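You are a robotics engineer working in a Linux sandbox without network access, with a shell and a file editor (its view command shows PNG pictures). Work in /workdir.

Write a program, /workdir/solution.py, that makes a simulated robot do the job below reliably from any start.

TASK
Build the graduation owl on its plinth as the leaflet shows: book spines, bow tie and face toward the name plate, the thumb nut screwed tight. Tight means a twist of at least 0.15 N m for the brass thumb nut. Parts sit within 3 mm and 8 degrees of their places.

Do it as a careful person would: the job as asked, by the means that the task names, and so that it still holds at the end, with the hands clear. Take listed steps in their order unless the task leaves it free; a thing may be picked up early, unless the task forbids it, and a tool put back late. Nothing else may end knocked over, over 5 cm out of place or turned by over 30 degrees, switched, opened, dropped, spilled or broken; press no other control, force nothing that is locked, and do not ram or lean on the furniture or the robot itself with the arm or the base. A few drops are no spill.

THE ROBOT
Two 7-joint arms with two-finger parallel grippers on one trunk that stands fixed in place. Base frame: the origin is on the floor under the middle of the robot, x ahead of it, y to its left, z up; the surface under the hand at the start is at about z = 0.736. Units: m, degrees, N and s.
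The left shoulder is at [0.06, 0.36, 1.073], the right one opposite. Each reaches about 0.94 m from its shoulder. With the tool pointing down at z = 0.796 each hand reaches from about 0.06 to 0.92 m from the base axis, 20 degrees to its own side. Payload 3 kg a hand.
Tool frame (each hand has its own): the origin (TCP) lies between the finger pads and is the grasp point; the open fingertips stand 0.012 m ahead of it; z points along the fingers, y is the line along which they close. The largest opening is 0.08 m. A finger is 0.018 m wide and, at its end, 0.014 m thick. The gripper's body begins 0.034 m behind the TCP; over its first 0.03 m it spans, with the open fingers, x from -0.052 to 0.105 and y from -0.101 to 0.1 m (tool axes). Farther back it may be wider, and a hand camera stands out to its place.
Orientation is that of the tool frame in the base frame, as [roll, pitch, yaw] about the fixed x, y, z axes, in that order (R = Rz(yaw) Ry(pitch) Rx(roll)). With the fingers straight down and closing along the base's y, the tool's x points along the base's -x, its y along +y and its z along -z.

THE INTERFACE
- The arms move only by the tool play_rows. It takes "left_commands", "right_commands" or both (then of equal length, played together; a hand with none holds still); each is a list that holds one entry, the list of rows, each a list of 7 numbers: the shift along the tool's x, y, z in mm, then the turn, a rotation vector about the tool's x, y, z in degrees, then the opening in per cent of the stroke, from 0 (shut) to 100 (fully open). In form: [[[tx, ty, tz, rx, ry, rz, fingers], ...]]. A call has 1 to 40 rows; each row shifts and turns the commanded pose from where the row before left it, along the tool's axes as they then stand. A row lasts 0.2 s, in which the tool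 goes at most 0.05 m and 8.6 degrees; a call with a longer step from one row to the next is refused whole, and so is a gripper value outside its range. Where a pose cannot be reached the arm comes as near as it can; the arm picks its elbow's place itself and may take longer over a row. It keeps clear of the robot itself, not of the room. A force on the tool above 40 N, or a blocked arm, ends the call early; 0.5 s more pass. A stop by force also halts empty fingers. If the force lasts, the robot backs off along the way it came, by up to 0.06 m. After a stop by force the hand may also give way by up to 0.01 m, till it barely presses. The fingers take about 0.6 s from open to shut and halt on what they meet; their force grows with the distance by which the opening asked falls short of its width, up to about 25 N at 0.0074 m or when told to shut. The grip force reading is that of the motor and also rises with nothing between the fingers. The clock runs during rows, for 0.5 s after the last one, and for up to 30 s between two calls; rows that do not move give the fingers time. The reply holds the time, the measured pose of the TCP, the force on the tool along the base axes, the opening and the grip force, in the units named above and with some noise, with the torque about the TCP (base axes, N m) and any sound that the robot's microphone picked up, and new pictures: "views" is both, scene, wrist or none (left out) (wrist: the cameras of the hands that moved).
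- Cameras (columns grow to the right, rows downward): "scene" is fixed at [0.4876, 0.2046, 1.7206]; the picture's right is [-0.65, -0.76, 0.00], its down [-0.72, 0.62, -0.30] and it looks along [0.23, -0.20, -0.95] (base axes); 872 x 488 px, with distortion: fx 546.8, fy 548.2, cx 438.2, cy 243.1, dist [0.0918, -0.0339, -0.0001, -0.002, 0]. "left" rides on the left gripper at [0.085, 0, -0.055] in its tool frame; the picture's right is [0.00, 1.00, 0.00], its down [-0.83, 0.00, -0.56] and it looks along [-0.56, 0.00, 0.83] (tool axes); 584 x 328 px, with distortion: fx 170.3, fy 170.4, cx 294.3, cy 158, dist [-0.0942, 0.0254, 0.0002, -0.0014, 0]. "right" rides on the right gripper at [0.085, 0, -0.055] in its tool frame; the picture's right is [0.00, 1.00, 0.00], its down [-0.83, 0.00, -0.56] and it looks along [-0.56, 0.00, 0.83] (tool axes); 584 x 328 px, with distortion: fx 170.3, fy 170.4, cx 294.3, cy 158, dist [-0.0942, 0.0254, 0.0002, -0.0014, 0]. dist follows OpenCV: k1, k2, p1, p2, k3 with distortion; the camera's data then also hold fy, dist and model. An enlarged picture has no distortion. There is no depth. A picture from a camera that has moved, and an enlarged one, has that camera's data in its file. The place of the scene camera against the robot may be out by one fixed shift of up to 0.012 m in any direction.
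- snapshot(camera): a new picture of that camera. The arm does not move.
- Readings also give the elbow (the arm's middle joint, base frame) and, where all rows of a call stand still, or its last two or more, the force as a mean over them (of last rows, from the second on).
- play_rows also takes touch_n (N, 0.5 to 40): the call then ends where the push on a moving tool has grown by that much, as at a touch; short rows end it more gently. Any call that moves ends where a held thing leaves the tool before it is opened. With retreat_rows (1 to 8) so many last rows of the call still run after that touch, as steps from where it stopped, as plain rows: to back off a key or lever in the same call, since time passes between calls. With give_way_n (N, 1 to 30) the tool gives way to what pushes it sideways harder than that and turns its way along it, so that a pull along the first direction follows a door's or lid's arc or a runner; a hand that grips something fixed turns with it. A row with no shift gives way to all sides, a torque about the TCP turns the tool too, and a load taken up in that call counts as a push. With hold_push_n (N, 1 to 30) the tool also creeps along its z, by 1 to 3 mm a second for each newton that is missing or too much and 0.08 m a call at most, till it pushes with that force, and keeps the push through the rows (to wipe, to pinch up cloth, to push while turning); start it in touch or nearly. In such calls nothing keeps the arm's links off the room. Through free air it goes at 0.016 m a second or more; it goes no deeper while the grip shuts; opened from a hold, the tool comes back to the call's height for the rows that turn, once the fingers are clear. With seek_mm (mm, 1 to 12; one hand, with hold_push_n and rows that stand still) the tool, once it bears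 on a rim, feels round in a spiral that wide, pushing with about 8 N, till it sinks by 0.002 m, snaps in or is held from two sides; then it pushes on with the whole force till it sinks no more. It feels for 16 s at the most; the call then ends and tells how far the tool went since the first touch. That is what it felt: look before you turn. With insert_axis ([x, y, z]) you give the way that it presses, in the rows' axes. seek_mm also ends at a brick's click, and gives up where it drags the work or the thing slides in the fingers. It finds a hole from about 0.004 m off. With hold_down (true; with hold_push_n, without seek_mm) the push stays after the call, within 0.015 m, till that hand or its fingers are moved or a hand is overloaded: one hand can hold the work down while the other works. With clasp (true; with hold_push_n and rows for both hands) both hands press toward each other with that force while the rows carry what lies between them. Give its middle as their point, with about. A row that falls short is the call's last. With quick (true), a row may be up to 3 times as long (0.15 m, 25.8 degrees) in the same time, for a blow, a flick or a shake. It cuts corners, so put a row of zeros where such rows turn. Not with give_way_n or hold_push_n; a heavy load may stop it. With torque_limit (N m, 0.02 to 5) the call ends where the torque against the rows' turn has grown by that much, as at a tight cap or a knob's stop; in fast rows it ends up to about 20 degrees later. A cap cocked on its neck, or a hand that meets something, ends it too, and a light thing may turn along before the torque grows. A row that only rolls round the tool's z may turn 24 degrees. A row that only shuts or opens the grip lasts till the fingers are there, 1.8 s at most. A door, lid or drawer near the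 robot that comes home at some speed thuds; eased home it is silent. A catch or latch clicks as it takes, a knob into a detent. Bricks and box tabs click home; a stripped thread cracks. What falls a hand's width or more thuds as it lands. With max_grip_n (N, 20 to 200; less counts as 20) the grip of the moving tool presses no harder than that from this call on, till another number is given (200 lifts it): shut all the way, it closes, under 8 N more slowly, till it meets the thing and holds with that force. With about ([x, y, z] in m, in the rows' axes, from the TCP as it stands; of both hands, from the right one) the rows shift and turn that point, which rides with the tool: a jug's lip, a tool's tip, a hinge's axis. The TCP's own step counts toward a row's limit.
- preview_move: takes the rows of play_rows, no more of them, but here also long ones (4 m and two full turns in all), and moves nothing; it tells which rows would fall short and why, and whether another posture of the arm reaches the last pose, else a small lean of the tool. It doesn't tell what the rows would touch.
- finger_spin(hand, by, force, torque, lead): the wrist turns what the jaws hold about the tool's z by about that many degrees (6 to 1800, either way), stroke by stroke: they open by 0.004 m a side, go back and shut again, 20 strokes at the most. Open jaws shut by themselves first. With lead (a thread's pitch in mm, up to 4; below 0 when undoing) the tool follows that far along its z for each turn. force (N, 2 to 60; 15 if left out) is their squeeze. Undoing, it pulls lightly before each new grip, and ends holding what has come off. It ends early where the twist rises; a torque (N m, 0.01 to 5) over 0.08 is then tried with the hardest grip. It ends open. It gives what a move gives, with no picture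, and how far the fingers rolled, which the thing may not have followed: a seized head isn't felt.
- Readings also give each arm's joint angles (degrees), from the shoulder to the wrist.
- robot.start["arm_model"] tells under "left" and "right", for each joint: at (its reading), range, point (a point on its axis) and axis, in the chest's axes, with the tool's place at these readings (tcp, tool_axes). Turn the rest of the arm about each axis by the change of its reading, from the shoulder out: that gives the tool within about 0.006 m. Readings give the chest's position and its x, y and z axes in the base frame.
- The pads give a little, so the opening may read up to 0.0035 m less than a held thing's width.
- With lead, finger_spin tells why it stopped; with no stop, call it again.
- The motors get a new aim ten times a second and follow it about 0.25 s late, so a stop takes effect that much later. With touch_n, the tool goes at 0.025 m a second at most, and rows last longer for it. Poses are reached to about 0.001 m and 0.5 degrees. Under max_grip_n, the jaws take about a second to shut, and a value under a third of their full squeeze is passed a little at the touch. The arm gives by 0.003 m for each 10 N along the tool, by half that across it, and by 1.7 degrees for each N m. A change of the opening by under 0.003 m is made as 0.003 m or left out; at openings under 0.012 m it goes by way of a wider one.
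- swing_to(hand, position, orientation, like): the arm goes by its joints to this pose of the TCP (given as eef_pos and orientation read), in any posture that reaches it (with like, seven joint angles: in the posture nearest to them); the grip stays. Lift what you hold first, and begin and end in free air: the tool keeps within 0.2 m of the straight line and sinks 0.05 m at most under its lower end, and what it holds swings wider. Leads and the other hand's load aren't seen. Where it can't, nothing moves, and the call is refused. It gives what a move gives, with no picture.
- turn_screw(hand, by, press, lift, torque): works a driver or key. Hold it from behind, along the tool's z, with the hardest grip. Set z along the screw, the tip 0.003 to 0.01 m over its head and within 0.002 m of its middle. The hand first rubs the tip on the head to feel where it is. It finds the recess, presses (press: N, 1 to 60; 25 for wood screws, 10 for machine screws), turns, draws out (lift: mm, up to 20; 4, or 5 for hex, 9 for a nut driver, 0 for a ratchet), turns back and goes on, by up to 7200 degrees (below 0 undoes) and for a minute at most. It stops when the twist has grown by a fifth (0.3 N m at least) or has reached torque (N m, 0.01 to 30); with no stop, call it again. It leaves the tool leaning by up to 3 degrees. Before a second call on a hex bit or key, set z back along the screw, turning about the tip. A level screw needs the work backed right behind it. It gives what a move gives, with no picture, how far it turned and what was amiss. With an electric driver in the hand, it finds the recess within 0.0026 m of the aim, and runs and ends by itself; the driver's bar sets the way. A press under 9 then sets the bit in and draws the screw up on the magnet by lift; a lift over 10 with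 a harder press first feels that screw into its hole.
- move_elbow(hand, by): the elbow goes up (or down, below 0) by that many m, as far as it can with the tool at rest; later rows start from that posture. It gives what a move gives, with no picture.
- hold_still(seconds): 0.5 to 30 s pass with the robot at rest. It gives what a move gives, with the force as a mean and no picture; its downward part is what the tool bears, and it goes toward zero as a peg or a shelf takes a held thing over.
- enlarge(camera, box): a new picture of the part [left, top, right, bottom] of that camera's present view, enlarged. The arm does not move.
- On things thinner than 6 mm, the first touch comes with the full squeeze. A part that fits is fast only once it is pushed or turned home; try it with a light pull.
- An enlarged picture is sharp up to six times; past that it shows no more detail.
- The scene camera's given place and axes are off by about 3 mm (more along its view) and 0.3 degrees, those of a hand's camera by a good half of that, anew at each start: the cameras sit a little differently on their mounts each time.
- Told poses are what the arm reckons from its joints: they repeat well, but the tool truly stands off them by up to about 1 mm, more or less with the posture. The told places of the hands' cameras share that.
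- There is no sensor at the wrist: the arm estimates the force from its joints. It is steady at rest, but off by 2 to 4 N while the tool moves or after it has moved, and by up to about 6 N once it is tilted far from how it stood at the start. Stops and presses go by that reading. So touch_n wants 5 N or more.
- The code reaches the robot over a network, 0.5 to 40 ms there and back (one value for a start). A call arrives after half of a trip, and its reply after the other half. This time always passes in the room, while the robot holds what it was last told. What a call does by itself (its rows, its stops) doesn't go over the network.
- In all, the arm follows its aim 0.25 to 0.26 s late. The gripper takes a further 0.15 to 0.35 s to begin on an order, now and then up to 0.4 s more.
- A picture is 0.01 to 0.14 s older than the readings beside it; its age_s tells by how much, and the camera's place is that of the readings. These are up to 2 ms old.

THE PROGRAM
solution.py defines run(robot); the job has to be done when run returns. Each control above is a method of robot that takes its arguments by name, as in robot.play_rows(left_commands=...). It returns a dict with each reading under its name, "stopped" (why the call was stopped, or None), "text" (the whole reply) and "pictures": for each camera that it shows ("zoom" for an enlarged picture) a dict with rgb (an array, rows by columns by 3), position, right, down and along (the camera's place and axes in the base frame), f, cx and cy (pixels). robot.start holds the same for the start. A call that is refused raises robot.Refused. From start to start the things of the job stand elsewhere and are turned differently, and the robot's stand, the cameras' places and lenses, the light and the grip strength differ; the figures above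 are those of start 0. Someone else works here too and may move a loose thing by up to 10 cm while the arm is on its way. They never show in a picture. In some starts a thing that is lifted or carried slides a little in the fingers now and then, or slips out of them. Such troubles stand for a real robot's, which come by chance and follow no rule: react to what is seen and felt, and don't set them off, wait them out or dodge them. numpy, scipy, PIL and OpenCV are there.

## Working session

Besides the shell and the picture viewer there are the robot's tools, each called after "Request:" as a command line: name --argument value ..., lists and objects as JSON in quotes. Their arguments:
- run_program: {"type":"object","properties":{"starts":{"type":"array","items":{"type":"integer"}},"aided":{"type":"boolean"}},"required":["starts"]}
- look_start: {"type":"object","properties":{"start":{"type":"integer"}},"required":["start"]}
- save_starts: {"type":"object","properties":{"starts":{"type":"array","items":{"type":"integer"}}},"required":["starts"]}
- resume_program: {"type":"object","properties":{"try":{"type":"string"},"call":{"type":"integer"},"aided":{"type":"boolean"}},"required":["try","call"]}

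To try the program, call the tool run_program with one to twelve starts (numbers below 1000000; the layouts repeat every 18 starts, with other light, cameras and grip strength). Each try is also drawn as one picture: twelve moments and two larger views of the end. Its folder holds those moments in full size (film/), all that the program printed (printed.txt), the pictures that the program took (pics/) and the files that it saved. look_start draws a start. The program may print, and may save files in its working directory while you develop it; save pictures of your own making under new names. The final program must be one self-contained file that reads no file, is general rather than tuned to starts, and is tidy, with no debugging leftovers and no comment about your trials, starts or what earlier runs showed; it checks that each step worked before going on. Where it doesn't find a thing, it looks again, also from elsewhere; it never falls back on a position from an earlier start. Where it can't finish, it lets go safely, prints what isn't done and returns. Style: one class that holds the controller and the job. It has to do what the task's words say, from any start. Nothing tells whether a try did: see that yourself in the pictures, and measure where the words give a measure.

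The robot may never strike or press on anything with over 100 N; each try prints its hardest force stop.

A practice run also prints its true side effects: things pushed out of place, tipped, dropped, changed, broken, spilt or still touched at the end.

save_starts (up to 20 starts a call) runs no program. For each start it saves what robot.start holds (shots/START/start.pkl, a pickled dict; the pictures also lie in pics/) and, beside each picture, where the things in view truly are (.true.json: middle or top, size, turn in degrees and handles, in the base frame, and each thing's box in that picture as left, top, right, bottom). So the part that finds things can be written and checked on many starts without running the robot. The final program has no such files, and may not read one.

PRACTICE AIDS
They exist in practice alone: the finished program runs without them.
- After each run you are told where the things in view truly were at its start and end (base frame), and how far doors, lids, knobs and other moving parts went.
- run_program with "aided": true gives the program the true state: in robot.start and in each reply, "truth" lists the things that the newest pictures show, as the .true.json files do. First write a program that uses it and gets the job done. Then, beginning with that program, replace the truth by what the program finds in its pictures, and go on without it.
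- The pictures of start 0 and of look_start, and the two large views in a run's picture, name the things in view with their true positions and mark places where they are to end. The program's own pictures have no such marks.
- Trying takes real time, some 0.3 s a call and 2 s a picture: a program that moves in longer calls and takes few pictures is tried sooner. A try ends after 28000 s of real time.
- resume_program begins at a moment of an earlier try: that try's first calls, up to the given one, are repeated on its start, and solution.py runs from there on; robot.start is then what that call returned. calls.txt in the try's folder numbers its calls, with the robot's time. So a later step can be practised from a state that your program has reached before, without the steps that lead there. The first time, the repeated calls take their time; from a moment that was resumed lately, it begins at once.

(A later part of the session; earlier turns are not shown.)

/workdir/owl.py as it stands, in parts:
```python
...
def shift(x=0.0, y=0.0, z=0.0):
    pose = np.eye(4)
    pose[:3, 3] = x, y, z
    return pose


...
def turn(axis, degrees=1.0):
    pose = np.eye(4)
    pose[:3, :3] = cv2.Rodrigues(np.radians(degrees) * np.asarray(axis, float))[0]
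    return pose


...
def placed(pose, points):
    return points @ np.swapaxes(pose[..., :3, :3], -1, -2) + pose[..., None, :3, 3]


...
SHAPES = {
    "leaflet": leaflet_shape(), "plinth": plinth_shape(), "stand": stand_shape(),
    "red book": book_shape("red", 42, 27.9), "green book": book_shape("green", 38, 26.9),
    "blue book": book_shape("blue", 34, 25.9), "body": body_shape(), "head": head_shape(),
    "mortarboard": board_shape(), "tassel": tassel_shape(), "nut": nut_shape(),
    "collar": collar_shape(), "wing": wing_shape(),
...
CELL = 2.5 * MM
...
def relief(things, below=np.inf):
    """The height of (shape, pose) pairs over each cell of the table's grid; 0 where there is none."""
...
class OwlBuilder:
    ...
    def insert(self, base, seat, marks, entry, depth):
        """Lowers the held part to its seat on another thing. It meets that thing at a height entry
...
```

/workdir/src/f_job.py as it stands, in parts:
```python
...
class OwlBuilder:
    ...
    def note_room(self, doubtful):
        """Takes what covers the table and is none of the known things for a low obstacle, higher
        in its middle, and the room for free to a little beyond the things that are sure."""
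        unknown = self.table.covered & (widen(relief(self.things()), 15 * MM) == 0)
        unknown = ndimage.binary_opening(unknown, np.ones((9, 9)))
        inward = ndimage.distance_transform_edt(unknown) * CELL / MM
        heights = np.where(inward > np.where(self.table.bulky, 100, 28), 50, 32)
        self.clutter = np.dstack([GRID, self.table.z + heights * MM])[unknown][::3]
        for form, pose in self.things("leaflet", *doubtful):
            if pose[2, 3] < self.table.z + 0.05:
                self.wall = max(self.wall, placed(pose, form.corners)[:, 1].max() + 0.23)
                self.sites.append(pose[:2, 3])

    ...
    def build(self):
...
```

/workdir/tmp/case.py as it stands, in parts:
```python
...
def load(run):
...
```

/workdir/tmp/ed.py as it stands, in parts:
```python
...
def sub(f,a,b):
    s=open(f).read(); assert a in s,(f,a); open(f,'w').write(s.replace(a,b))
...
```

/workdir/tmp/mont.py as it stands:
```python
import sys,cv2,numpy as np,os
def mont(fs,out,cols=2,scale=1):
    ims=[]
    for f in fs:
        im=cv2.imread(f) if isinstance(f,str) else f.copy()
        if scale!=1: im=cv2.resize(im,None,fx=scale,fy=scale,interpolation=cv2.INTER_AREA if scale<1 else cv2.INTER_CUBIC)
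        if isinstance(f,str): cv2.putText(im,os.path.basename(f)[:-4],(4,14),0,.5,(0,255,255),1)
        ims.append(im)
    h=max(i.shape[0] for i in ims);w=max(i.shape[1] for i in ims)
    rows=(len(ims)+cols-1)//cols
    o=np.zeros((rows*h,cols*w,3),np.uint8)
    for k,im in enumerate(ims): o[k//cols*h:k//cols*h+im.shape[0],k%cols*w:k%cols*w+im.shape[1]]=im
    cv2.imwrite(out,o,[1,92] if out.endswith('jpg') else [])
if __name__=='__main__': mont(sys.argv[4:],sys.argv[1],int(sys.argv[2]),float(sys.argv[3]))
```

```bash
cd /workdir; cat src/b_view.py src/c_see.py
```

```text
# ---------------------------------------------------------------- pictures

def lens(picture, rays):
    """Pixels of a camera's whole, distorted picture for rays in the camera's axes."""
    x, y = rays[..., 0] / rays[..., 2], rays[..., 1] / rays[..., 2]
    k1, k2, p1, p2, k3 = picture.get("dist", np.zeros(5))
    r2 = x * x + y * y
    radial = 1 + r2 * (k1 + r2 * (k2 + r2 * k3))
    x, y = (x * radial + 2 * p1 * x * y + p2 * (r2 + 2 * x * x),
            y * radial + 2 * p2 * x * y + p1 * (r2 + 2 * y * y))
    return np.stack([picture["f"] * x + picture["cx"], picture.get("fy", picture["f"]) * y + picture["cy"]], -1)


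def sample(image, pixels):
    """Values of an image at an array of pixel positions; zero outside of it."""
    grid = pixels.reshape(-1, pixels.shape[-2], 2).astype(np.float32)
    return cv2.remap(image, grid, None, cv2.INTER_LINEAR).reshape(pixels.shape[:-1] + image.shape[2:])


def unclipped(rgb):
    """Gives back some of their red to warm colours that are overexposed."""
    red, green, blue = np.moveaxis(np.float32(rgb), -1, 0)
    clipped = (red > max(215, 0.93 * np.percentile(red, 99.9))) & (green > 1.07 * blue)
    return np.dstack([np.maximum(red, clipped * (green + 0.85 * (green - blue))), green, blue])


def panorama(whole, tiles=()):
    """A camera's whole picture without distortion, sharpened by enlarged tiles of it."""
    f = 360 if tiles else 170
    size, centre = (int(3.9 * f), int(1.75 * f)), np.array([1.95, 0.98]) * f
    v, u = np.mgrid[:size[1], :size[0]].astype(np.float32)
    rays = np.stack([u - centre[0], v - centre[1], np.full_like(u, f)], -1).astype(np.float32)
    plain = unclipped(sample(whole["rgb"], lens(whole, rays)))
    total, weight = plain * 1e-3, np.full(u.shape, 1e-3, np.float32)
    for tile in tiles:
        scale = f / tile["f"]
        warp = np.c_[np.eye(2) * scale, centre - scale * np.array([tile["cx"], tile["cy"]])]
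        rgb = cv2.warpAffine(unclipped(tile["rgb"]), warp, size, borderMode=cv2.BORDER_REPLICATE)
        share = cv2.warpAffine(np.outer(*map(np.bartlett, tile["rgb"].shape[:2])).astype(np.float32), warp, size)
        fair = (share[::4, ::4] > 0) & (rgb[::4, ::4].max(-1) < 245)
        if fair.any():
            gain = np.median((plain[::4, ::4][fair] + 1) / (rgb[::4, ::4][fair] + np.float32(1)), axis=0)
            total += rgb * (share[..., None] * gain)
            weight += share
    return dict(whole, rgb=total / weight[..., None], f=f, cx=centre[0], cy=centre[1])


def make_view(picture, offset=0.0, screens=(), tint=None, palette=PALETTE):
    """A picture without distortion, scaled so that the grey of the table is 1. offset corrects the
    camera's place, screens are (shape, pose) pairs in front of it, tint is its usual colour cast."""
    rgb = np.asarray(picture["rgb"], np.float32)
    some = cv2.blur(rgb, (3, 3))[::4, ::4].reshape(-1, 3) + 1
    chroma = np.log(some[:, ::2] / some[:, 1:2])
    usable = (some.min(1) > 45) & (some.max(1) < 250)
    windows = (0.25, 0.15, 0.1, 0.06, 0.06) if tint is None else (0.08, 0.06)
    tint, grey = np.array([-0.03, 0.03]) if tint is None else tint, 190
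    for window in windows:
        plain = usable & (norm(chroma - tint, axis=1) < window)
        if plain.mean() > 0.03:
            tint, grey = np.median(chroma[plain], axis=0), np.median(some[plain, 1])
    white = np.float32(grey * np.exp([tint[0], 0, tint[1]]))
    return Record(rgb=rgb / white, tint=tint, position=np.add(picture["position"], offset), f=picture["f"],
                  axes=np.array([picture[k] for k in ("right", "down", "along")]),
                  centre=np.array([picture["cx"], picture["cy"]]), size=np.array(rgb.shape[1::-1]),
                  screens=list(screens), palette=palette, maps={})


def project(view, points):
    local = (points - view.position) @ view.axes.T
    return local[..., :2] / np.maximum(local[..., 2:], 1e-3) * view.f + view.centre


def rays_at(view, pixels):
    return np.c_[(pixels - view.centre) / view.f, np.ones(len(pixels))] @ view.axes


def within(view, pixels, margin=1):
    return ((pixels > margin) & (pixels < view.size - 1 - margin)).all(-1)


def likeness(rgb, limits):
    """How well colours agree with a paint's limits, from 0 to 1."""
    middle, spread, pale, rich, dark, bright = np.moveaxis(limits, -1, 0)
    veil = np.float32(0.1) * (dark == 0)[..., None]  # in the pitch dark, colour is only grain
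    hue, saturation, value = np.moveaxis(cv2.cvtColor(rgb + veil, cv2.COLOR_RGB2HSV), -1, 0)
    slack = np.minimum.reduce([1.2 - abs((hue - middle + 180) % 360 - 180) / spread,
                               (saturation - pale) / (0.01 + 0.25 * pale) + (pale == 0),
                               (rich - saturation) / (0.03 + 0.12 * rich) + (rich == 1),
                               (value - dark) / (0.03 + 0.2 * dark), (bright - value) / (0.2 * bright)])
    return np.clip(0.5 + slack, 0, 1)


def painted(view, paint, pixels):
    """The likeness of a paint at some pixels of a view."""
    if paint not in view.maps:
        like, light = likeness(view.rgb, view.palette[paint]), view.rgb[..., 1]
        if paint == PAINT["brass"]:  # a glint or a sheen counts neither for nor against
            like = np.maximum(like, 0.5 * (light > 1.25))
        if paint == PAINT["black"]:
            like = np.minimum(like, 1 - 0.5 * (light > 0.7))
        view.maps[paint] = np.uint8(255 * like)
    return sample(view.maps[paint], pixels) / np.float32(255)


def unscreened(view, pixels):
    """1 for pixels at which a view shows the room, 0 where it shows nothing or the robot's own hand."""
    if "open" not in view.maps:
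        mask = (view.rgb.max(-1) > 0).astype(np.uint8)
        for form, pose in view.screens:
            for piece in form.solids:
                outline = np.clip(project(view, placed(pose, piece.corners)), -1e4, 1e4)
                cv2.fillConvexPoly(mask, cv2.convexHull(outline.astype(np.int32)), 0)
        view.maps["open"] = cv2.erode(mask, np.ones((5, 5)))
    return np.float32(sample(view.maps["open"], pixels))


# ---------------------------------------------------------------- finding and measuring

def colour_score(form, pose, view, moves=np.zeros((1, 3)), others=(), cells=26):
    """Compares a shape's paints with a view, at each of some small moves. Gives the area that
    agrees less the area that does not, for each move, and the area in sight."""
    middle = placed(pose, form.middle[None])
    depth = (middle[0] - view.position) @ view.axes[2]
    if depth < 0.03:
        return np.zeros(len(moves)), 0.0
    outline = np.clip(project(view, placed(pose, form.corners)), -0.2 * view.size, 1.2 * view.size)
    cell = max(np.sqrt(np.prod(np.ptp(outline, axis=0))) / cells, 0.7)
    low, high = outline.min(0) - 2.5 * cell, outline.max(0) + 3 * cell
    pixels = np.stack(np.meshgrid(*[np.arange(a, b, cell) for a, b in zip(low, high)]), -1)
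    rays = rays_at(view, pixels.reshape(-1, 2))
    reach, paint, _ = cast([(form, pose)], view.position, rays)
    clear = cast(others, view.position, rays)[0] >= reach
    paint, clear = paint.reshape(pixels.shape[:2]), clear.reshape(pixels.shape[:2])
    around = ndimage.binary_dilation(paint >= 0, iterations=3) & ~ndimage.binary_dilation(paint >= 0)
    slides = (project(view, middle + moves) - project(view, middle))[:, None]
    main, score, area = form.solids[0].paint, np.zeros(len(moves)), 0.0
    for colour in np.unique(paint):
        chosen = clear & (around if colour < 0 else paint == colour)
        if colour == PAINT["any"] or not chosen.any():
            continue
        spots = pixels[chosen] + slides
        seen = unscreened(view, spots)
        if colour < 0:
            spill = seen * np.maximum(2 * painted(view, main, spots) - 1, 0)
            score -= spill.sum(1) * (paint >= 0).sum() / around.sum()
            continue
        seen *= 0.3 if colour == PAINT["white"] else 1  # the table passes for white as well
        area += seen.sum(1).mean()
        if colour == PAINT["hole"]:
            score += 2 * (seen * (1 - 2 * painted(view, main, spots))).sum(1)
        else:
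            score += (seen * (2 * painted(view, colour, spots) - 1)).sum(1)
    size = (cell / view.f) ** 2 * depth ** 3 / norm(middle[0] - view.position)
    return score * size, area * size


def agreement(form, pose, views, others=(), cells=26):
    """colour_score summed over views."""
    pairs = [colour_score(form, pose, view, others=others, cells=cells) for view in views]
    return sum(score[0] for score, _ in pairs), sum(area for _, area in pairs) + 1e-9


def sweep(form, poses, views, span, others=(), aloft=False):
    """Slides each pose over the table, and if aloft up and down, to where the colours agree best; best first."""
    steps = np.linspace(-span, span, 5 if aloft else 11)
    moves = np.array(list(itertools.product(steps, steps, steps if aloft else [0])))
    found, areas = [], []
    for pose in poses:
        pairs = [colour_score(form, pose, view, moves, others, 18) for view in views]
        score = sum(s for s, _ in pairs)
        areas.append(sum(a for _, a in pairs))
        found.append((score.max(), shift(*moves[score.argmax()]) @ pose))
    return sorted(((s / (np.mean(areas) + 1e-9), p) for s, p in found), key=lambda pair: -pair[0])


def visible_edges(form, pose, view, others, most=350):
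    """Points on those edges of a shape that a view should show, their normals in the picture
    and the paints on their two sides."""
    points = placed(pose, form.rim[:, 0])
    along, first, second = (form.rim[:, k] @ pose[:3, :3].T for k in (1, 2, 3))
    rays = unit(points - view.position)
    a, b = dot(first, rays), dot(second, rays)
    shown = (a * b < 0) | ((dot(first, second) < 0.8) & (np.maximum(a, b) < -0.05))
    keep = np.flatnonzero(shown & within(view, project(view, points), 4))
    keep = keep[::len(keep) // most + 1]
    points, along = points[keep], along[keep]
    pixels = project(view, points)
    across = unit(project(view, points + along * MM) - pixels)[:, ::-1] * (1, -1)
    depth = (points - view.position) @ view.axes[2]
    aside = across * (view.f * MM / depth)[:, None]
    rays = rays_at(view, np.vstack([pixels - 0.25 * aside, pixels + 0.25 * aside, pixels]))
    reach, paint, normal = (np.split(v, 3) for v in cast([(form, pose)], view.position, rays))
    rays = rays_at(view, np.vstack([pixels - 1.2 * aside, pixels + 1.2 * aside]))
    front, behind = (np.split(v, 2) for v in cast([*others, *view.screens], view.position, rays)[:2])
    step = abs(np.minimum(reach[0], 9) - np.minimum(reach[1], 9)) > 2.5 * MM
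    keep = ((reach[2] > depth - 0.4 * MM) & (np.minimum(*front) > depth - 4 * MM)
            & ((paint[0] != paint[1]) | (dot(normal[0], normal[1]) < 0.9) | step))
    wooden = (np.array(paint[:2]) < 0) & (np.array(behind) == PAINT["wood"])  # much like a wing in colour
    return points[keep], across[keep], *np.where(wooden, behind, paint[:2])[:, keep]


def edge_marks(form, pose, view, others, reach):
    """Looks across each visible edge for steps in the picture. Gives, a row for each point:
    how the point moves with the pose, where the steps lie (both in pixels), how well each
    step suits the edge, the pixels to a metre and the error to expect in pixels."""
    points, across, before, after = visible_edges(form, pose, view, others)
    if len(points) < 6:
        return None
    local = (points - view.position) @ view.axes.T
    scale, pixels = view.f / local[:, 2], project(view, points)
    half = int(min(reach * np.median(scale), 60)) + 7
    line = pixels[:, None] + np.arange(-half, half + 1)[:, None] * across[:, None]
    sideways = across[:, None, ::-1] * (1, -1)
    rgb = sum(sample(view.rgb, line + k * sideways) for k in (-1.5, 0, 1.5)) / 3
    smooth = ndimage.gaussian_filter1d(rgb, 1.0, axis=1)
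    slope = ndimage.gaussian_filter1d(rgb, 1.0, axis=1, order=1)
    steep, contrast = norm(slope, axis=-1), norm(slope / (smooth + 0.15), axis=-1)
    known = [((p >= 0) & (p < PAINT["hole"]))[:, None] for p in (before, after)]
    first, second = (likeness(rgb, view.palette[paint, None]) for paint in (before, after))
    suits = ((0.25 + 0.75 * np.where(known[0], first, 1 - second)[:, :-6])
             * (0.25 + 0.75 * np.where(known[1], second, 1 - first)[:, 6:]))
    darkening = slope[:, 3:-3].sum(-1) < 0
    for paint, like, darker in ((before, first[:, :-6], ~darkening), (after, second[:, 6:], darkening)):
        suits = np.maximum(suits, (paint == PAINT["black"])[:, None] * like * darker)
    left, mid, right = steep[:, 2:-4], steep[:, 3:-3], steep[:, 4:-2]
    crisp = contrast[:, 3:-3] ** 2 / (contrast[:, 3:-3] ** 2 + 0.05 ** 2)
    worth = suits * crisp * (mid > left) * (mid >= right) * within(view, line[:, 3:-3], 3)
    where = np.arange(3 - half, half - 2) + np.clip((right - left) / (4 * mid - 2 * left - 2 * right + 1e-9), -1, 1)
    best = np.argsort(-worth, axis=1)[:, :4]
    push = scale[:, None] * np.c_[across, -dot(across, local[:, :2]) / local[:, 2]] @ view.axes
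    lever = cross(points - placed(pose, form.middle[None]), push)
    noise = np.sqrt(0.8 ** 2 + (0.002 * view.f) ** 2 + (0.2 * MM * scale) ** 2)
    return np.c_[push, lever], np.take_along_axis(where, best, 1), np.take_along_axis(worth, best, 1), scale, noise


def fit(form, pose, views, slack, others=(), reach=4 * MM, frame=np.eye(4)):
    """Moves a shape till its edges lie on those of the views. slack is how far it is expected to
    be off: along (mm) and about (degrees) the frame's axes. Gives the pose and the share of
    the edges that were found."""
    start, share, axes = pose, 0.0, np.kron(np.eye(2), frame[:3, :3])
    stiffness = axes / np.r_[np.multiply(slack[:3], MM), np.radians(slack[3:])] ** 2 @ axes.T
    for reach in (reach, max(reach / 2.5, 1.2 * MM), 0.8 * MM):
        marks = [m for m in (edge_marks(form, pose, view, others, reach) for view in views) if m]
        if not marks:
            return pose, 0.0
        rates, where, worth, scale, noise = (np.concatenate(column) for column in zip(*marks))
        middle = placed(pose, form.middle[None])[0]
        off = np.r_[middle - placed(start, form.middle[None])[0], np.radians(rotvec(pose @ inv(start)))]
        step = np.zeros(6)
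        for width in np.geomspace(0.6 * reach, 0.1 * MM, 10):
            blur = np.hypot(noise, width * scale)
            odds = worth * np.exp(-0.5 * ((where - (rates @ step)[:, None]) / blur[:, None]) ** 2)
            total = odds.sum(1) + 1e-9
            weight = total / (total + 0.3) / (blur * noise) * min(1, 40 * len(marks) / len(scale))
            step = np.linalg.solve(rates.T * weight @ rates + stiffness,
                                   rates.T @ (weight * dot(odds, where) / total) - stiffness @ off)
        pose = shift(*(middle + step[:3])) @ turn(np.degrees(step[3:])) @ shift(*-middle) @ pose
        share = odds.max(1).mean()
    return pose, share
```

```bash
cd /workdir; grep -n -B7 -A2 "did not get there" runs/062_start5014/log.txt | cut -c1-220; grep -n "Trouble" runs/062_start5014/printed.txt | cut -c1-250
```

```text
223- 480  702 BRING_IN_REACH done [27]
224- 480  702 ADD collar
225- 480  702  plan collar -> cost=17.08 hand=right grip=grip(z[ 0.1  0.6 -0.8] x[0.2 0.8 0.6] at[-0.4 -1.7 17.8]) goal=(654.6,123.1,748.5 y30.0 t0.0) last=False 0s
226- 484  719  measure collar #96 q1.61 (891.8,-151.1,748.1 y-71.9 t0.0) moved [ 0.6  1.  -0.3  0.   0.   0.7] err[-0.3 1.6 -0.8 y0 T0]
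227- 486  722  measure collar #97 q1.55 (891.7,-151.3,748.2 y-71.9 t0.1) moved [-0.1 -0.2  0.1  0.   0.  -0. ] err[-0.4 1.4 -0.8 y0 T0]
228- 487  724  !! play_rows ["stopped in row 2 (right hand): the force on the tool changed by as much as was asked; the commanded pose now lies on the row's line, as far along as the tool got"] 
229- 487  724  follow FAILED right (889.9,-151.2,773.3 y4.3 t145.0) aim (890.0,-151.4,766.2 y4.1 t145.0) [7.3, 73.4, 9.6, 57.1, -38.4, 17.9, -143.7] [-1.8, -1.1, 2.5]
230: 487  724  RAISED RuntimeError("the right hand did not get there (stopped in row 2 (right hand): the force on the tool changed by as much as was asked; the commanded pose now lies on the row's line, as far along as t
231- 487  724 RECOVER
232- 488  726 SURVEY collar
--
234- 530  752     leaf plin[2.1 0.3 0.1 y-0 T0] stan[-0.7 0.8 -0.4 y0 T0] red [1.8 0.2 -0.4 y-0 T0] blue[0.8 0.2 -0.4 y-0 T0] body[0.8 0.2 -0.4 y-0 T0] head[-0.2 1.1 -0.5 y1 T0] mort[-1.3 -0.1 -0.5 y-0 T0] tass[-1.7 0.7 
235- 530  752 ADD collar
236- 530  752  plan collar -> cost=18.97 hand=right grip=grip(z[ 0.   0.6 -0.8] x[0.  0.8 0.6] at[-0.  -1.7 17.8]) goal=(765.6,100.4,748.5 y-60.0 t0.0) last=False 1s
237- 533  762  measure collar #99 q1.59 (891.9,-151.2,748.6 y-71.8 t0.0) moved [ 0.2  0.1  0.1 -0.   0.   0.1] err[-0.1 1.5 -0.4 y0 T0]
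238- 535  764  measure collar #100 q1.61 (891.8,-151.2,748.2 y-71.8 t0.0) moved [-0.1 -0.  -0.4 -0.   0.   0. ] err[-0.2 1.5 -0.8 y0 T0]
239- 536  767  !! play_rows ["stopped in row 4 (right hand): the force on the tool changed by as much as was asked; the commanded pose now lies on the row's line, as far along as the tool got"] 
240- 536  767  follow FAILED right (891.5,-151.4,772.1 y18.7 t145.1) aim (890.2,-151.7,766.2 y18.2 t145.0) [-5.4, 79.3, 32.1, 54.7, -56.0, 21.4, -158.1] [-1.0, 0.1, 2.4]
241: 536  767  RAISED RuntimeError("the right hand did not get there (stopped in row 4 (right hand): the force on the tool changed by as much as was asked; the commanded pose now lies on the row's line, as far along as t
242- 536  767 RECOVER
243- 537  769 SURVEY collar
1:Trouble: the green book has turned in the hand.
2:Trouble: the green book has turned in the hand.
3:Trouble: the right hand did not get there (stopped in row 2 (right hand): the force on the tool changed by as much as was asked; the commanded pose now lies on the row's line, as far along as the tool got).
4:Trouble: the right hand did not get there (stopped in row 4 (right hand): the force on the tool changed by as much as was asked; the commanded pose now lies on the row's line, as far along as the tool got).
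```

```bash
cd /workdir; export OMP_NUM_THREADS=1; python3 tmp/sim.py plain 0 4 2>&1 | tail -5
```

```text
4 23s red4 gre13_ gre2 blu5 bod3 win3 sec16h sec3 pli1_(590.0,55.0,737.6 y-165.0 t0.0) col9 hea1 mor2 tas2 nut20_ nut0
```

```bash
cd /workdir; sed -n 243,256p runs/062_start5014/log.txt | cut -c1-220; ls runs/062_start5014/ runs/062_start5014/film; sed -n 480,490p runs/062_start5014/calls.txt | cut -c1-200; ls runs/062_start5014/pics | wc -l; ls runs/062_start5014/pics | sed -n 225,260p | tr '\n' ' '
```

```text
 537  769 SURVEY collar
 539  778  !! move_elbow ['right hand out of reach, approached as far as the arm can: row 1'] [-11.2, -33.7, 7.7, 155.7, 4.9, 58.0, -7.2]
 581  797  identify 2s z0.7484 wall0.64 doubt [] missing [] #101 q0.92
 581  797     leaf plin[2.1 0.3 0.1 y-0 T0] stan[-0.7 0.8 -0.4 y0 T0] red [1.8 0.2 -0.4 y-0 T0] blue[0.8 0.2 -0.4 y-0 T0] body[0.8 0.2 -0.4 y-0 T0] head[-0.2 1.1 -0.5 y1 T0] mort[-1.3 -0.1 -0.5 y-0 T0] tass[-1.7 0.7 -0.8
 581  797 ADD collar
 581  797  plan collar -> cost=19.96 hand=right grip=grip(z[ 0.3  0.5 -0.8] x[0.4 0.7 0.6] at[-0.8 -1.5 17.8]) goal=(654.6,123.1,748.5 y30.0 t0.0) last=False 1s
 584  807  measure collar #102 q1.58 (891.9,-151.0,748.1 y-71.8 t0.0) moved [ 0.1  0.2 -0.4  0.   0.   0. ] err[-0.1 1.7 -0.9 y0 T0]
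 586  810  measure collar #103 q1.55 (891.8,-151.2,747.9 y-71.8 t0.1) moved [-0.1 -0.1 -0.2  0.   0.1 -0. ] err[-0.2 1.5 -1.1 y0 T0]
 592  817  grasp True #104 q1.53 moved [-0.4 -0.9  0.3  0.8  0.1 -0.9] (891.8,-151.0,768.9 y-70.6 t0.2) err[-0.2 0.5 -0.2 y0 T0] op26.0
 592  817  plan collar -> cost=14.50 hand=right grip=grip(z[ 0.3  0.5 -0.8] x[0.4 0.7 0.6] at[-0.4 -1.5 18.2]) goal=(646.9,115.4,748.5 y60.0 t0.0) last=False 0s
 592  817  PUT_DOWN (646.9,115.4,748.5 y60.0 t0.0)
 594  826   grasp True #105 q1.53 moved [ 0.1  0.3 -0.  -0.2 -0.2 -0.1] (646.5,114.5,761.4 y60.1 t0.3) err[-1.1 0.8 -0.6 y0 T0] op26.0
 596  829   lower 0 -> 0.19 1s
 598  832  plan collar -> cost=3.18 hand=left grip=grip(z[ 0.3  0.6 -0.7] x[0.3 0.6 0.7] at[-1.  -1.8 17.7]) goal=(586.7,225.1,862.6 y123.7 t0.1) last=True 0s
runs/062_start5014/:
calls.txt
cases.pkl
film
film.png
log.txt
ov
pics
printed.txt
solution.py
state0.pkl
state256.pkl
state301.pkl
state328.pkl
state373.pkl
state480.pkl
state55.pkl
state626.pkl
state653.pkl
state680.pkl
state707.pkl
state82.pkl

runs/062_start5014/film:
00_0s.png
01_52s.png
02_123s.png
03_175s.png
04_250s.png
05_356s.png
06_566s.png
07_779s.png
08_1060s.png
09_1274s.png
10_1506s.png
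11_1740s.png
480 701.8 s enlarge
481 712.3 s play_rows
482 719.2 s play_rows
483 719.2 s snapshot
484 719.3 s enlarge
485 721.6 s play_rows
486 721.6 s enlarge
487 724.2 s play_rows
488 725.9 s play_rows
489 733.0 s play_rows
490 735.6 s play_rows
874
184_zoom.json 184_zoom.png 190_zoom.json 190_zoom.png 193_zoom.json 193_zoom.png 194_zoom.json 194_zoom.png 196_zoom.json 196_zoom.png 197_zoom.json 197_zoom.png 198_zoom.json 198_zoom.png 206_zoom.json 206_zoom.png 207_zoom.json 207_zoom.png 208_zoom.json 208_zoom.png 209_zoom.json 209_zoom.png 210_zoom.json 210_zoom.png 211_zoom.json 211_zoom.png 212_left.json 212_left.png 214_zoom.json 214_zoom.png 215_zoom.json 215_zoom.png 216_zoom.json 216_zoom.png 217_zoom.json 217_zoom.png 
```

```bash
cd /workdir; ls runs/062_start5014/pics | grep "^48\|^53" | grep png | tr '\n' ' '; python3 tmp/mont.py tmp/m.png 2 1.0 runs/062_start5014/pics/483_right.png runs/062_start5014/film/07_779s.png
```

```text
481_zoom.png 487_zoom.png 533_zoom.png 534_zoom.png 535_zoom.png 536_zoom.png 537_zoom.png 538_zoom.png 539_left.png [ WARN:0@0.005] global loadsave.cpp:275 findDecoder imread_('runs/062_start5014/pics/483_right.png'): can't open/read file: check file path/integrity
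Traceback (most recent call last):
  File "/workdir/tmp/mont.py", line 14, in <module>
    if __name__=='__main__': mont(sys.argv[4:],sys.argv[1],int(sys.argv[2]),float(sys.argv[3]))
                             ~~~~^^^^^^^^^^^^^^^^^^^^^^^^^^^^^^^^^^^^^^^^^^^^^^^^^^^^^^^^^^^^^^
  File "/workdir/tmp/mont.py", line 9, in mont
    h=max(i.shape[0] for i in ims);w=max(i.shape[1] for i in ims)
  File "/workdir/tmp/mont.py", line 9, in <genexpr>
    h=max(i.shape[0] for i in ims);w=max(i.shape[1] for i in ims)
          ^^^^^^^
AttributeError: 'NoneType' object has no attribute 'shape'
```

View /workdir/tmp/m.png

```text
The path /workdir/tmp/m.png does not exist. Please provide a valid path.
```

```bash
cd /workdir; ls runs/062_start5014/pics | grep "right.png" | tr '\n' ' '; awk '$1<=483 && ($4=="enlarge"||$4=="snapshot")' runs/062_start5014/calls.txt | wc -l; python3 - <<'EOF'
import json,glob
for f in sorted(glob.glob('runs/062_start5014/pics/*right.json')):
    d=json.load(open(f)); print(f[-14:], [round(x,3) for x in d['position']])
EOF
```

```text
000_right.png 028_right.png 037_right.png 046_right.png 054_right.png 152_right.png 160_right.png 168_right.png 230_right.png 238_right.png 246_right.png 415_right.png 525_right.png 557_right.png 565_right.png 573_right.png 575_right.png 609_right.png 617_right.png 625_right.png 627_right.png 241
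000_right.json [0.435, -0.158, 1.102]
028_right.json [0.464, -0.282, 1.096]
037_right.json [0.464, -0.282, 1.096]
046_right.json [0.595, -0.082, 1.096]
054_right.json [0.465, 0.019, 1.096]
152_right.json [0.464, -0.281, 1.096]
160_right.json [0.594, -0.081, 1.096]
168_right.json [0.464, 0.019, 1.096]
230_right.json [0.465, -0.281, 1.095]
238_right.json [0.595, -0.081, 1.096]
246_right.json [0.464, 0.018, 1.096]
415_right.json [0.768, -0.088, 0.888]
525_right.json [0.928, -0.15, 0.962]
557_right.json [0.465, -0.283, 1.096]
565_right.json [0.596, -0.082, 1.096]
573_right.json [0.465, 0.019, 1.096]
575_right.json [0.926, -0.139, 0.961]
609_right.json [0.464, -0.281, 1.096]
617_right.json [0.595, -0.082, 1.096]
625_right.json [0.464, 0.018, 1.096]
627_right.json [0.928, -0.156, 0.962]
```

```bash
cd /workdir; python3 tmp/mont.py tmp/m.png 2 1.3 runs/062_start5014/pics/525_right.png runs/062_start5014/film/07_779s.png
```

```text
(no output)
```

View /workdir/tmp/m.png

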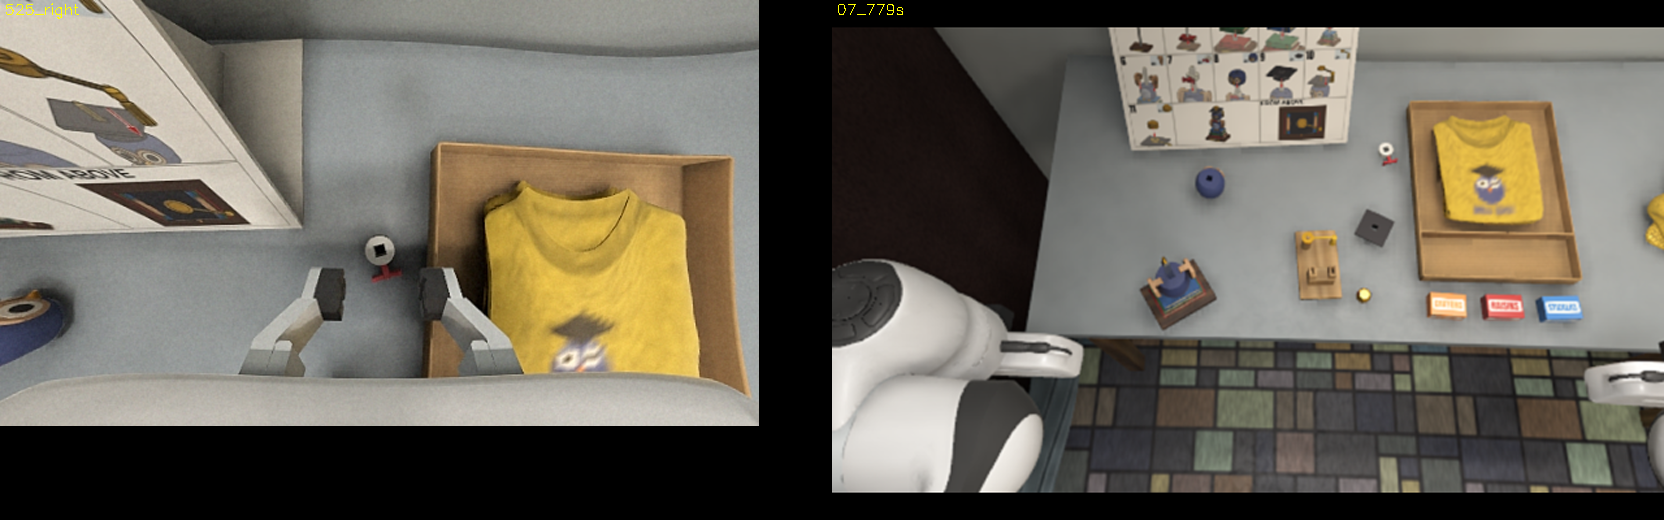

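```bash
cd /workdir; python3 - <<'EOF'
import json,glob
seen={}
for f in sorted(glob.glob('shots/*/pics/*scene*.true.json'))[:400]:
    d=json.load(open(f))
    th=d if isinstance(d,list) else d.get('things',d)
    for t in th:
        seen.setdefault(t['name'],set()).add(tuple(round(x,3) for x in t.get('size',[0])[2:]))
for k,v in seen.items(): print(k,sorted(v)[:8])
EOF
grep -n "bulky" src/*.py; sed -n '/^def map_table/,/^def /p' src/d_find.py
```

```text
owl plinth [(0.197,)]
red wooden book [(0.016,)]
green wooden book [(0.016,)]
blue wooden book [(0.016,)]
owl body [(0.052,)]
owl wing [(0.047,)]
bow tie collar [(0.012,)]
owl head [(0.04,)]
mortarboard [(0.016,)]
gold tassel [(0.032,)]
brass thumb nut [(0.015,)]
crayon box [(0.026,)]
wing stand [(0.058,)]
raisin box [(0.026,)]
sticker box [(0.026,)]
folded yellow t-shirt [(0.021,)]
gift tray [(0.03,)]
src/d_find.py:113:    what is bulky or lies off the table, and what is covered but has table before and beside it."""
src/d_find.py:116:    bulky = cv2.morphologyEx(np.uint8(clear < 0.5), cv2.MORPH_OPEN, np.ones((44, 44)))
src/d_find.py:117:    bulky = ndimage.binary_fill_holes(cv2.morphologyEx(bulky, cv2.MORPH_CLOSE, np.ones((44, 44))))
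src/d_find.py:121:    return Record(z=height, clear=clear, bare=bare > 0, bulky=widen(np.uint8(bulky), 8 * MM) > 0,
src/d_find.py:137:    like[table.bulky] = 0
src/d_find.py:165:    merit *= (table.bare | table.covered) & ~table.bulky & ~printed
src/f_job.py:386:        heights = np.where(inward > np.where(self.table.bulky, 100, 28), 50, 32)
def map_table(views, height):
    """The table's height and maps of it: what some view shows in its grey, what is bare table,
    what is bulky or lies off the table, and what is covered but has table before and beside it."""
    like, seen = ground_map(views, PAINT["table"], height)
    clear = (like * seen).max(0)
    bulky = cv2.morphologyEx(np.uint8(clear < 0.5), cv2.MORPH_OPEN, np.ones((44, 44)))
    bulky = ndimage.binary_fill_holes(cv2.morphologyEx(bulky, cv2.MORPH_CLOSE, np.ones((44, 44))))
    patches = ndimage.label(widen(np.uint8(clear < 0.5), 12 * MM) == 0)[0]
    bare = widen(np.uint8(patches == 1 + np.bincount(patches.ravel(), minlength=2)[1:].argmax()), 12 * MM)
    covered = np.maximum.accumulate(bare, 0) & np.maximum.accumulate(bare[:, ::-1], 1)[:, ::-1] & ~bare
    return Record(z=height, clear=clear, bare=bare > 0, bulky=widen(np.uint8(bulky), 8 * MM) > 0,
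                  covered=covered > 0)


def peaks(merit):
```

```bash
cd /workdir; grep -n "state" dev.py | head; cat > tmp/q20.py <<'EOF'
import sys,pickle; sys.path.insert(0,'/workdir')
from owl import *
s=pickle.load(open('runs/062_start5014/state480.pkl','rb'))
print(type(s), list(s)[:30] if isinstance(s,dict) else '')
cl=s['clutter']; t=s['table']; kn=s['known']
img=np.dstack([t.clear*200]*3).astype(np.uint8)
img[t.bulky,0]=200
for p in cl:
    i,j=int(round((p[0]-0.35)/CELL)),int(round((p[1]+0.65)/CELL)); img[i,j]=(0,0,255)
r=relief([(SHAPES[n],p) for n,p in kn.items()])
img[r>0,1]=255
img=img[::-1,::-1]
cv2.imwrite('tmp/m.png',cv2.resize(img[40:260,200:520],None,fx=4,fy=4,interpolation=0))
print(kn['collar'][:3,3])
c=kn['collar'][:2,3]; d=norm(cl[:,:2]-c,axis=1); print(cl[np.argsort(d)[:3]])
EOF
python3 tmp/q20.py; grep -o "gift tray[^;]*;" runs/062_start5014/*.txt | head -3
```

```text
114:    pickle.dump({k:getattr(s,k) for k in KEEP},open(f'state{s.robot.n}.pkl','wb'));return OwlBuilder.persist(s,step,*names)
116:def run(robot,job='build',state=None):
117:    if state: robot.start.setdefault('arm_model',{})
119:    if state: vars(d).update(pickle.load(open(state,'rb')))
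<class 'dict'> ['owl', 'handled', 'sites', 'tight', 'arms', 'chest', 'known', 'built', 'held', 'table', 'wall', 'clutter', 'seats']
[ 0.89119864 -0.15211887  0.74848998]
[[ 0.89       -0.2         0.78027278]
 [ 0.8825     -0.2         0.78027278]
 [ 0.8925     -0.2025      0.78027278]]
```

View /workdir/tmp/m.png

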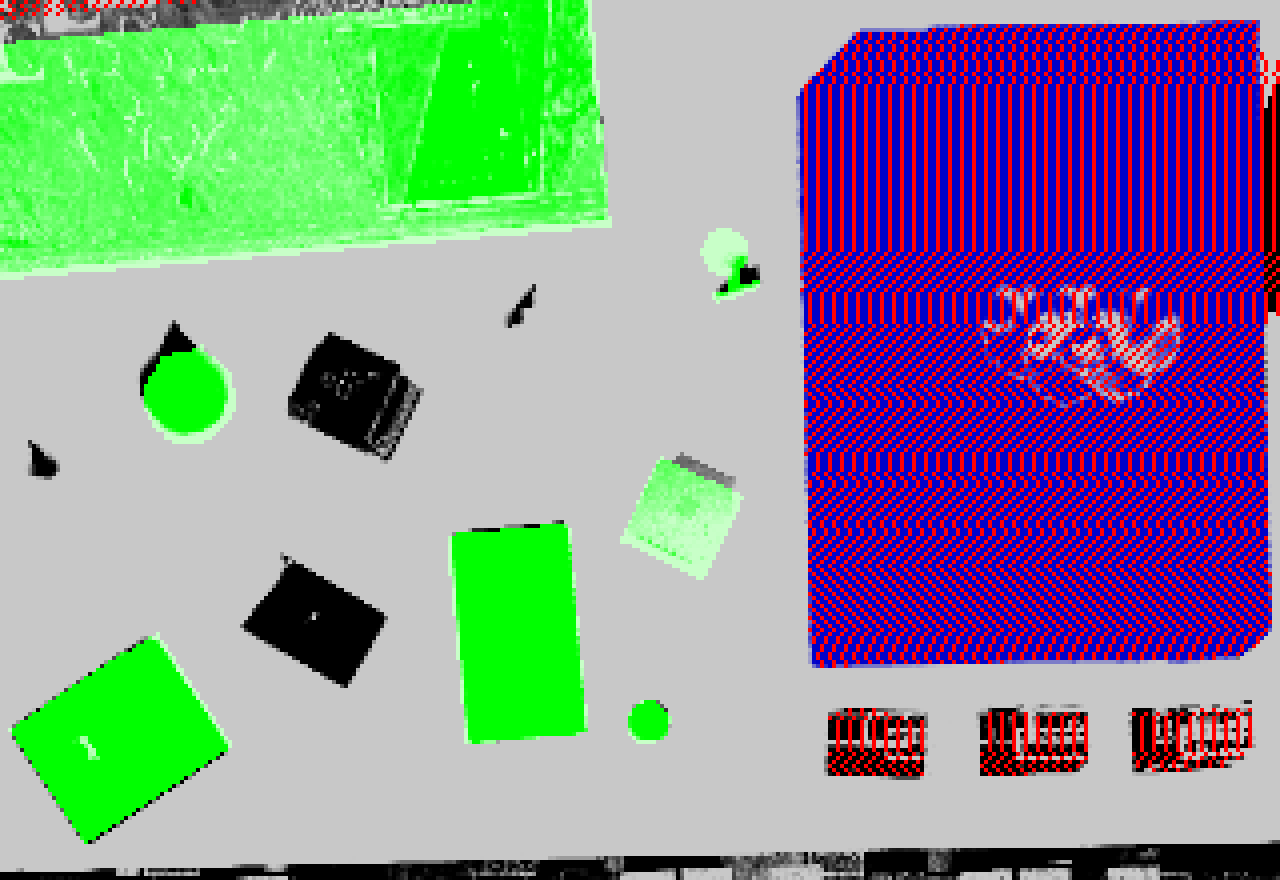

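Request:
save_starts --starts '[5014,5015,5016,5017]'

```text
shots/5014: start.pkl, pics/000_scene.true.json, pics/000_right.true.json, pics/000_left.true.json
shots/5015: start.pkl, pics/000_scene.true.json, pics/000_right.true.json, pics/000_left.true.json
shots/5016: start.pkl, pics/000_scene.true.json, pics/000_right.true.json, pics/000_left.true.json
shots/5017: start.pkl, pics/000_scene.true.json, pics/000_right.true.json, pics/000_left.true.json
```

```bash
cd /workdir; cat > tmp/q21.py <<'EOF'
import sys,pickle,json,glob; sys.path.insert(0,'/workdir')
from owl import *
for st in (5014,5015,5016,5017):
    d=json.load(open(f'shots/{st}/pics/000_scene.true.json'))
    th=d if isinstance(d,list) else d.get('things',d)
    fs=sorted(glob.glob(f'runs/062_start{st}/state*.pkl'),key=lambda f:int(f.split('state')[1][:-4]))
    s=pickle.load(open(fs[1],'rb')); cl=s['clutter']
    for t in th:
        if t['name'] in('gift tray','crayon box','raisin box','sticker box'):
            if st==5014 and t['name']=='gift tray': print(t)
            c=t.get('middle',t.get('centre')); yaw=t.get('turn',t.get('turn_deg'))
            P=shift(*c)@turn(Z,yaw); p=placed(inv(P),cl)[:,:2]; h=np.array(t['size'][:2])/2
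            p=p[(abs(p)<h+0.008).all(1)]
            if len(p): print(st,t['name'],(h*2000).round(), 'inset mm', ((h+p.min(0))*1000).round(1), ((h-p.max(0))*1000).round(1))
EOF
python3 tmp/q21.py
```

```text
AttributeError: 'NoneType' object has no attribute 'radians'

The above exception was the direct cause of the following exception:

Traceback (most recent call last):
  File "/workdir/tmp/q21.py", line 12, in <module>
    P=shift(*c)@turn(Z,yaw); p=placed(inv(P),cl)[:,:2]; h=np.array(t['size'][:2])/2
                ~~~~^^^^^^^
  File "/workdir/owl.py", line 63, in turn
    pose[:3, :3] = cv2.Rodrigues(np.radians(degrees) * np.asarray(axis, float))[0]
                                 ~~~~~~~~~~^^^^^^^^^
TypeError: loop of ufunc does not support argument 0 of type NoneType which has no callable radians method
```

```bash
cd /workdir; python3 -c "
import json;d=json.load(open('shots/5014/pics/000_scene.true.json'));th=d if isinstance(d,list) else d['things'];print(th[-1])"
```

```text
{'name': 'sticker box', 'centre': [0.587, -0.435, 0.762], 'size': [0.06, 0.04, 0.026], 'yaw': -86.0, 'tilt': 0, 'foot_top_z': [0.749, 0.775]}
```

```bash
cd /workdir; sed -i "s/t.get('turn_deg')/t.get('yaw')/" tmp/q21.py; python3 tmp/q21.py
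```

```text
5014 crayon box [60. 40.] inset mm [2.  1.1] [-0.3 -2.6]
5014 raisin box [60. 40.] inset mm [ 2.4 -0.1] [-7.8 -0.4]
5014 sticker box [60. 40.] inset mm [ 1.2 -0.2] [-6.7  1.7]
5015 crayon box [60. 40.] inset mm [-1.2 -1.6] [-8.  -7.9]
5015 raisin box [60. 40.] inset mm [-8.  -0.9] [-7.2 -8. ]
5016 crayon box [60. 40.] inset mm [-2.5 -1.1] [14.  -7.5]
5017 crayon box [60. 40.] inset mm [ 6.5 -2.4] [-1.8 -7.7]
5017 raisin box [60. 40.] inset mm [ 3.2 -1.4] [-6.2 -7.1]
5017 sticker box [60. 40.] inset mm [-6.5 -2. ] [-6.8 -7.7]
```

```bash
cd /workdir; grep -n -B5 -A1 "no room" runs/062_start5015/log.txt | cut -c1-200; echo; grep -n -B7 -A14 "did not close" runs/062_start5018/log.txt | cut -c1-200
```

```text
45- 100  158   grasp True #14 q1.92 moved [-0.1 -0.  -0.3  0.1  0.   0. ] (642.8,157.5,745.4 y-89.5 t0.2) err[0.8 0.5 0.4 y0 T1] op53.4
46- 102  161   lower 0 -> 0.18 1s
47- 104  164  plan green book -> cost=5.84 hand=right grip=grip(z[-0.5  0.  -0.8] x[ 0.8 -0.  -0.5] at[31.  -0.  17.7]) goal=(643.7,-80.8,761.8 y179.0 t0.2) last=True 1s
48- 104  164  UNWIND left
49- 111  180  measure green book #15 q1.84 (642.3,156.1,729.6 y-90.0 t0.1) moved [-0.2 -1.4 -1.5 -0.1  0.  -0. ] err[0.4 -0.9 -0.4 y-0 T0]
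50: 112  182  RAISED RuntimeError('the right forearm has no room') ['add:2084', 'bring:2062', 'pick:1785', 'approach:1771', 'travel:1315']
51- 112  182 RECOVER
52- 113  184 SURVEY green book
53- 155  207  identify 1s z0.7310 wall0.55 doubt [] missing [] #16 q0.82
54- 155  207     leaf plin[0.5 -0.3 1.3 y-0 T0] stan[-1.5 0.7 1.1 y-0 T0] red [0.7 -0.8 1.8 y-0 T0] gree[0.4 -0.9 -0.4 y-0 T0] blue[-2.1 0.1 1.1 y0 T0] body[-2.0 0.5 1.1 y-0 T0] head[-1.4 -0.1 1.1 y4 
55- 155  207 ADD green book
56- 155  207  plan green book -> cost=6.43 hand=right grip=grip(z[-0.5  0.  -0.8] x[ 0.8 -0.  -0.5] at[31.  -0.  19.1]) goal=(643.7,-80.8,761.8 y179.0 t0.2) last=True 2s
57: 156  216  RAISED RuntimeError('the right forearm has no room') ['add:2084', 'bring:2062', 'pick:1785', 'approach:1764', 'travel:1315']
58- 156  216 RECOVER

87- 184  277   grasp True #37 q1.60 moved [ 0.1 -0.5 -0.3  0.3 -0.1  0.4] (784.5,290.6,908.2 y76.4 t0.3) err[-0.5 0.6 -0.8 y-1 T0] op51.5
88- 185  283   lower 0.00 -> 0.31 8s
89- 188  286   measure blue book #38 q1.67 (785.4,290.7,784.4 y77.2 t0.3) moved [ 0.2  0.1  0.2 -0.2  0.2  0.4] err[0.4 0.7 -0.6 y0 T0]
90- 188  286 ADD body
91- 188  286  plan body -> cost=4.62 hand=left grip=grip(z[-0.5 -0.4 -0.7] x[-0.6 -0.5  0.7] at[ 2.1  1.8 32.9]) goal=(785.1,290.6,800.2 y76.7 t0.1) last=True 1s
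92- 191  295  measure body #39 q1.74 (877.3,385.4,738.3 y76.4 t0.1) moved [-0.4 -0.   0.  -0.1  0.1  0.9] err[-0.5 0.4 -0.7 y0 T0]
93- 193  297  measure body #40 q1.65 (877.3,385.6,738.7 y76.2 t0.3) moved [-0.1  0.2  0.4 -0.   0.1 -0.2] err[-0.5 0.6 -0.3 y0 T0]
94: 195  302  RAISED RuntimeError('the fingers did not close on the body as they should') ['add:2084', 'bring:2062', 'pick:1795']
95- 195  302 RECOVER
96- 196  304 SURVEY body
97- 237  326  identify 37s z0.7383 wall0.67 doubt ['body'] missing [] #41 q1.20
98- 237  326     leaf plin[0.6 0.4 -1.3 y-0 T0] stan[-1.1 0.5 -0.7 y-0 T0] red [0.1 0.6 -0.8 y1 T0] gree[0.1 0.6 -0.8 y-0 T0] blue[0.1 0.6 -0.8 y-0 T0] head[-0.7 1.0 -0.7 y-5 T0] mort[-3.0 0.3 -0.7 y-
99- 242  365  examine body #42 q1.14 (877.6,332.1,738.3 y79.2 t0.0) err[-0.3 1.1 -0.7 y0 T0]
100- 242  365 ADD body
101- 242  365  plan body -> cost=inf 1s
102- 242  365  CLEAR_WAY .. body ..
103- 242  365   plan body -> cost=inf 1s
104- 242  365  plan body -> cost=0.48 hand=left grip=grip(z[ 0.3 -0.5 -0.8] x[ 0.4 -0.7  0.6] at[-1.1  2.  33.3]) goal=(877.6,332.1,738.3 y79.2 t0.0) last=True 0s
105- 242  365  plan nut -> cost=0.00 hand=left grip=grip(z[ 0.  0. -1.] x[-0.7 -0.7 -0. ] at[-0.  -0.  14.5]) goal=(679.3,160.6,738.3 y-0.7 t0.0) last=True 0s
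106- 242  365  plan plinth -> cost=0.00 hand=left grip=grip(z[-0. -0. -1.] x[ 0.  1. -0.] at[  0.   0. 170.]) goal=(695.0,340.0,738.3 y-75.0 t0.0) last=True 0s
107- 242  365  plan plinth -> cost=0.00 hand=left grip=grip(z[-0.  0. -1.] x[ 1. -0. -0.] at[  0.  -0. 170.]) goal=(695.0,340.0,738.3 y30.0 t0.0) last=True 0s
108- 242  365  plan plinth -> cost=0.01 hand=left grip=grip(z[-0.  0. -1.] x[ 1. -0. -0.] at[  0.  -0. 170.]) goal=(772.5,210.0,738.3 y90.0 t0.0) last=True 0s
```

```bash
cd /workdir/tmp && cat > e901.py <<'EOF'
from ed import *
sub('f_job.py','''        unknown = ndimage.binary_opening(unknown, np.ones((9, 9)))
''','''        unknown = ndimage.binary_dilation(ndimage.binary_opening(unknown, np.ones((9, 9))))
''')
sub('f_job.py','np.where(self.table.bulky, 100, 28)','np.where(self.table.bulky, 102, 30)')
build()
EOF
python3 e901.py; cd /workdir; export OMP_NUM_THREADS=1; time python3 tmp/sim.py plain 0 2>&1 | tail -20
```

```text
Still running in the background as job /tmp/bash_jobs.1000/5b92b600848b (pid 25794).
```

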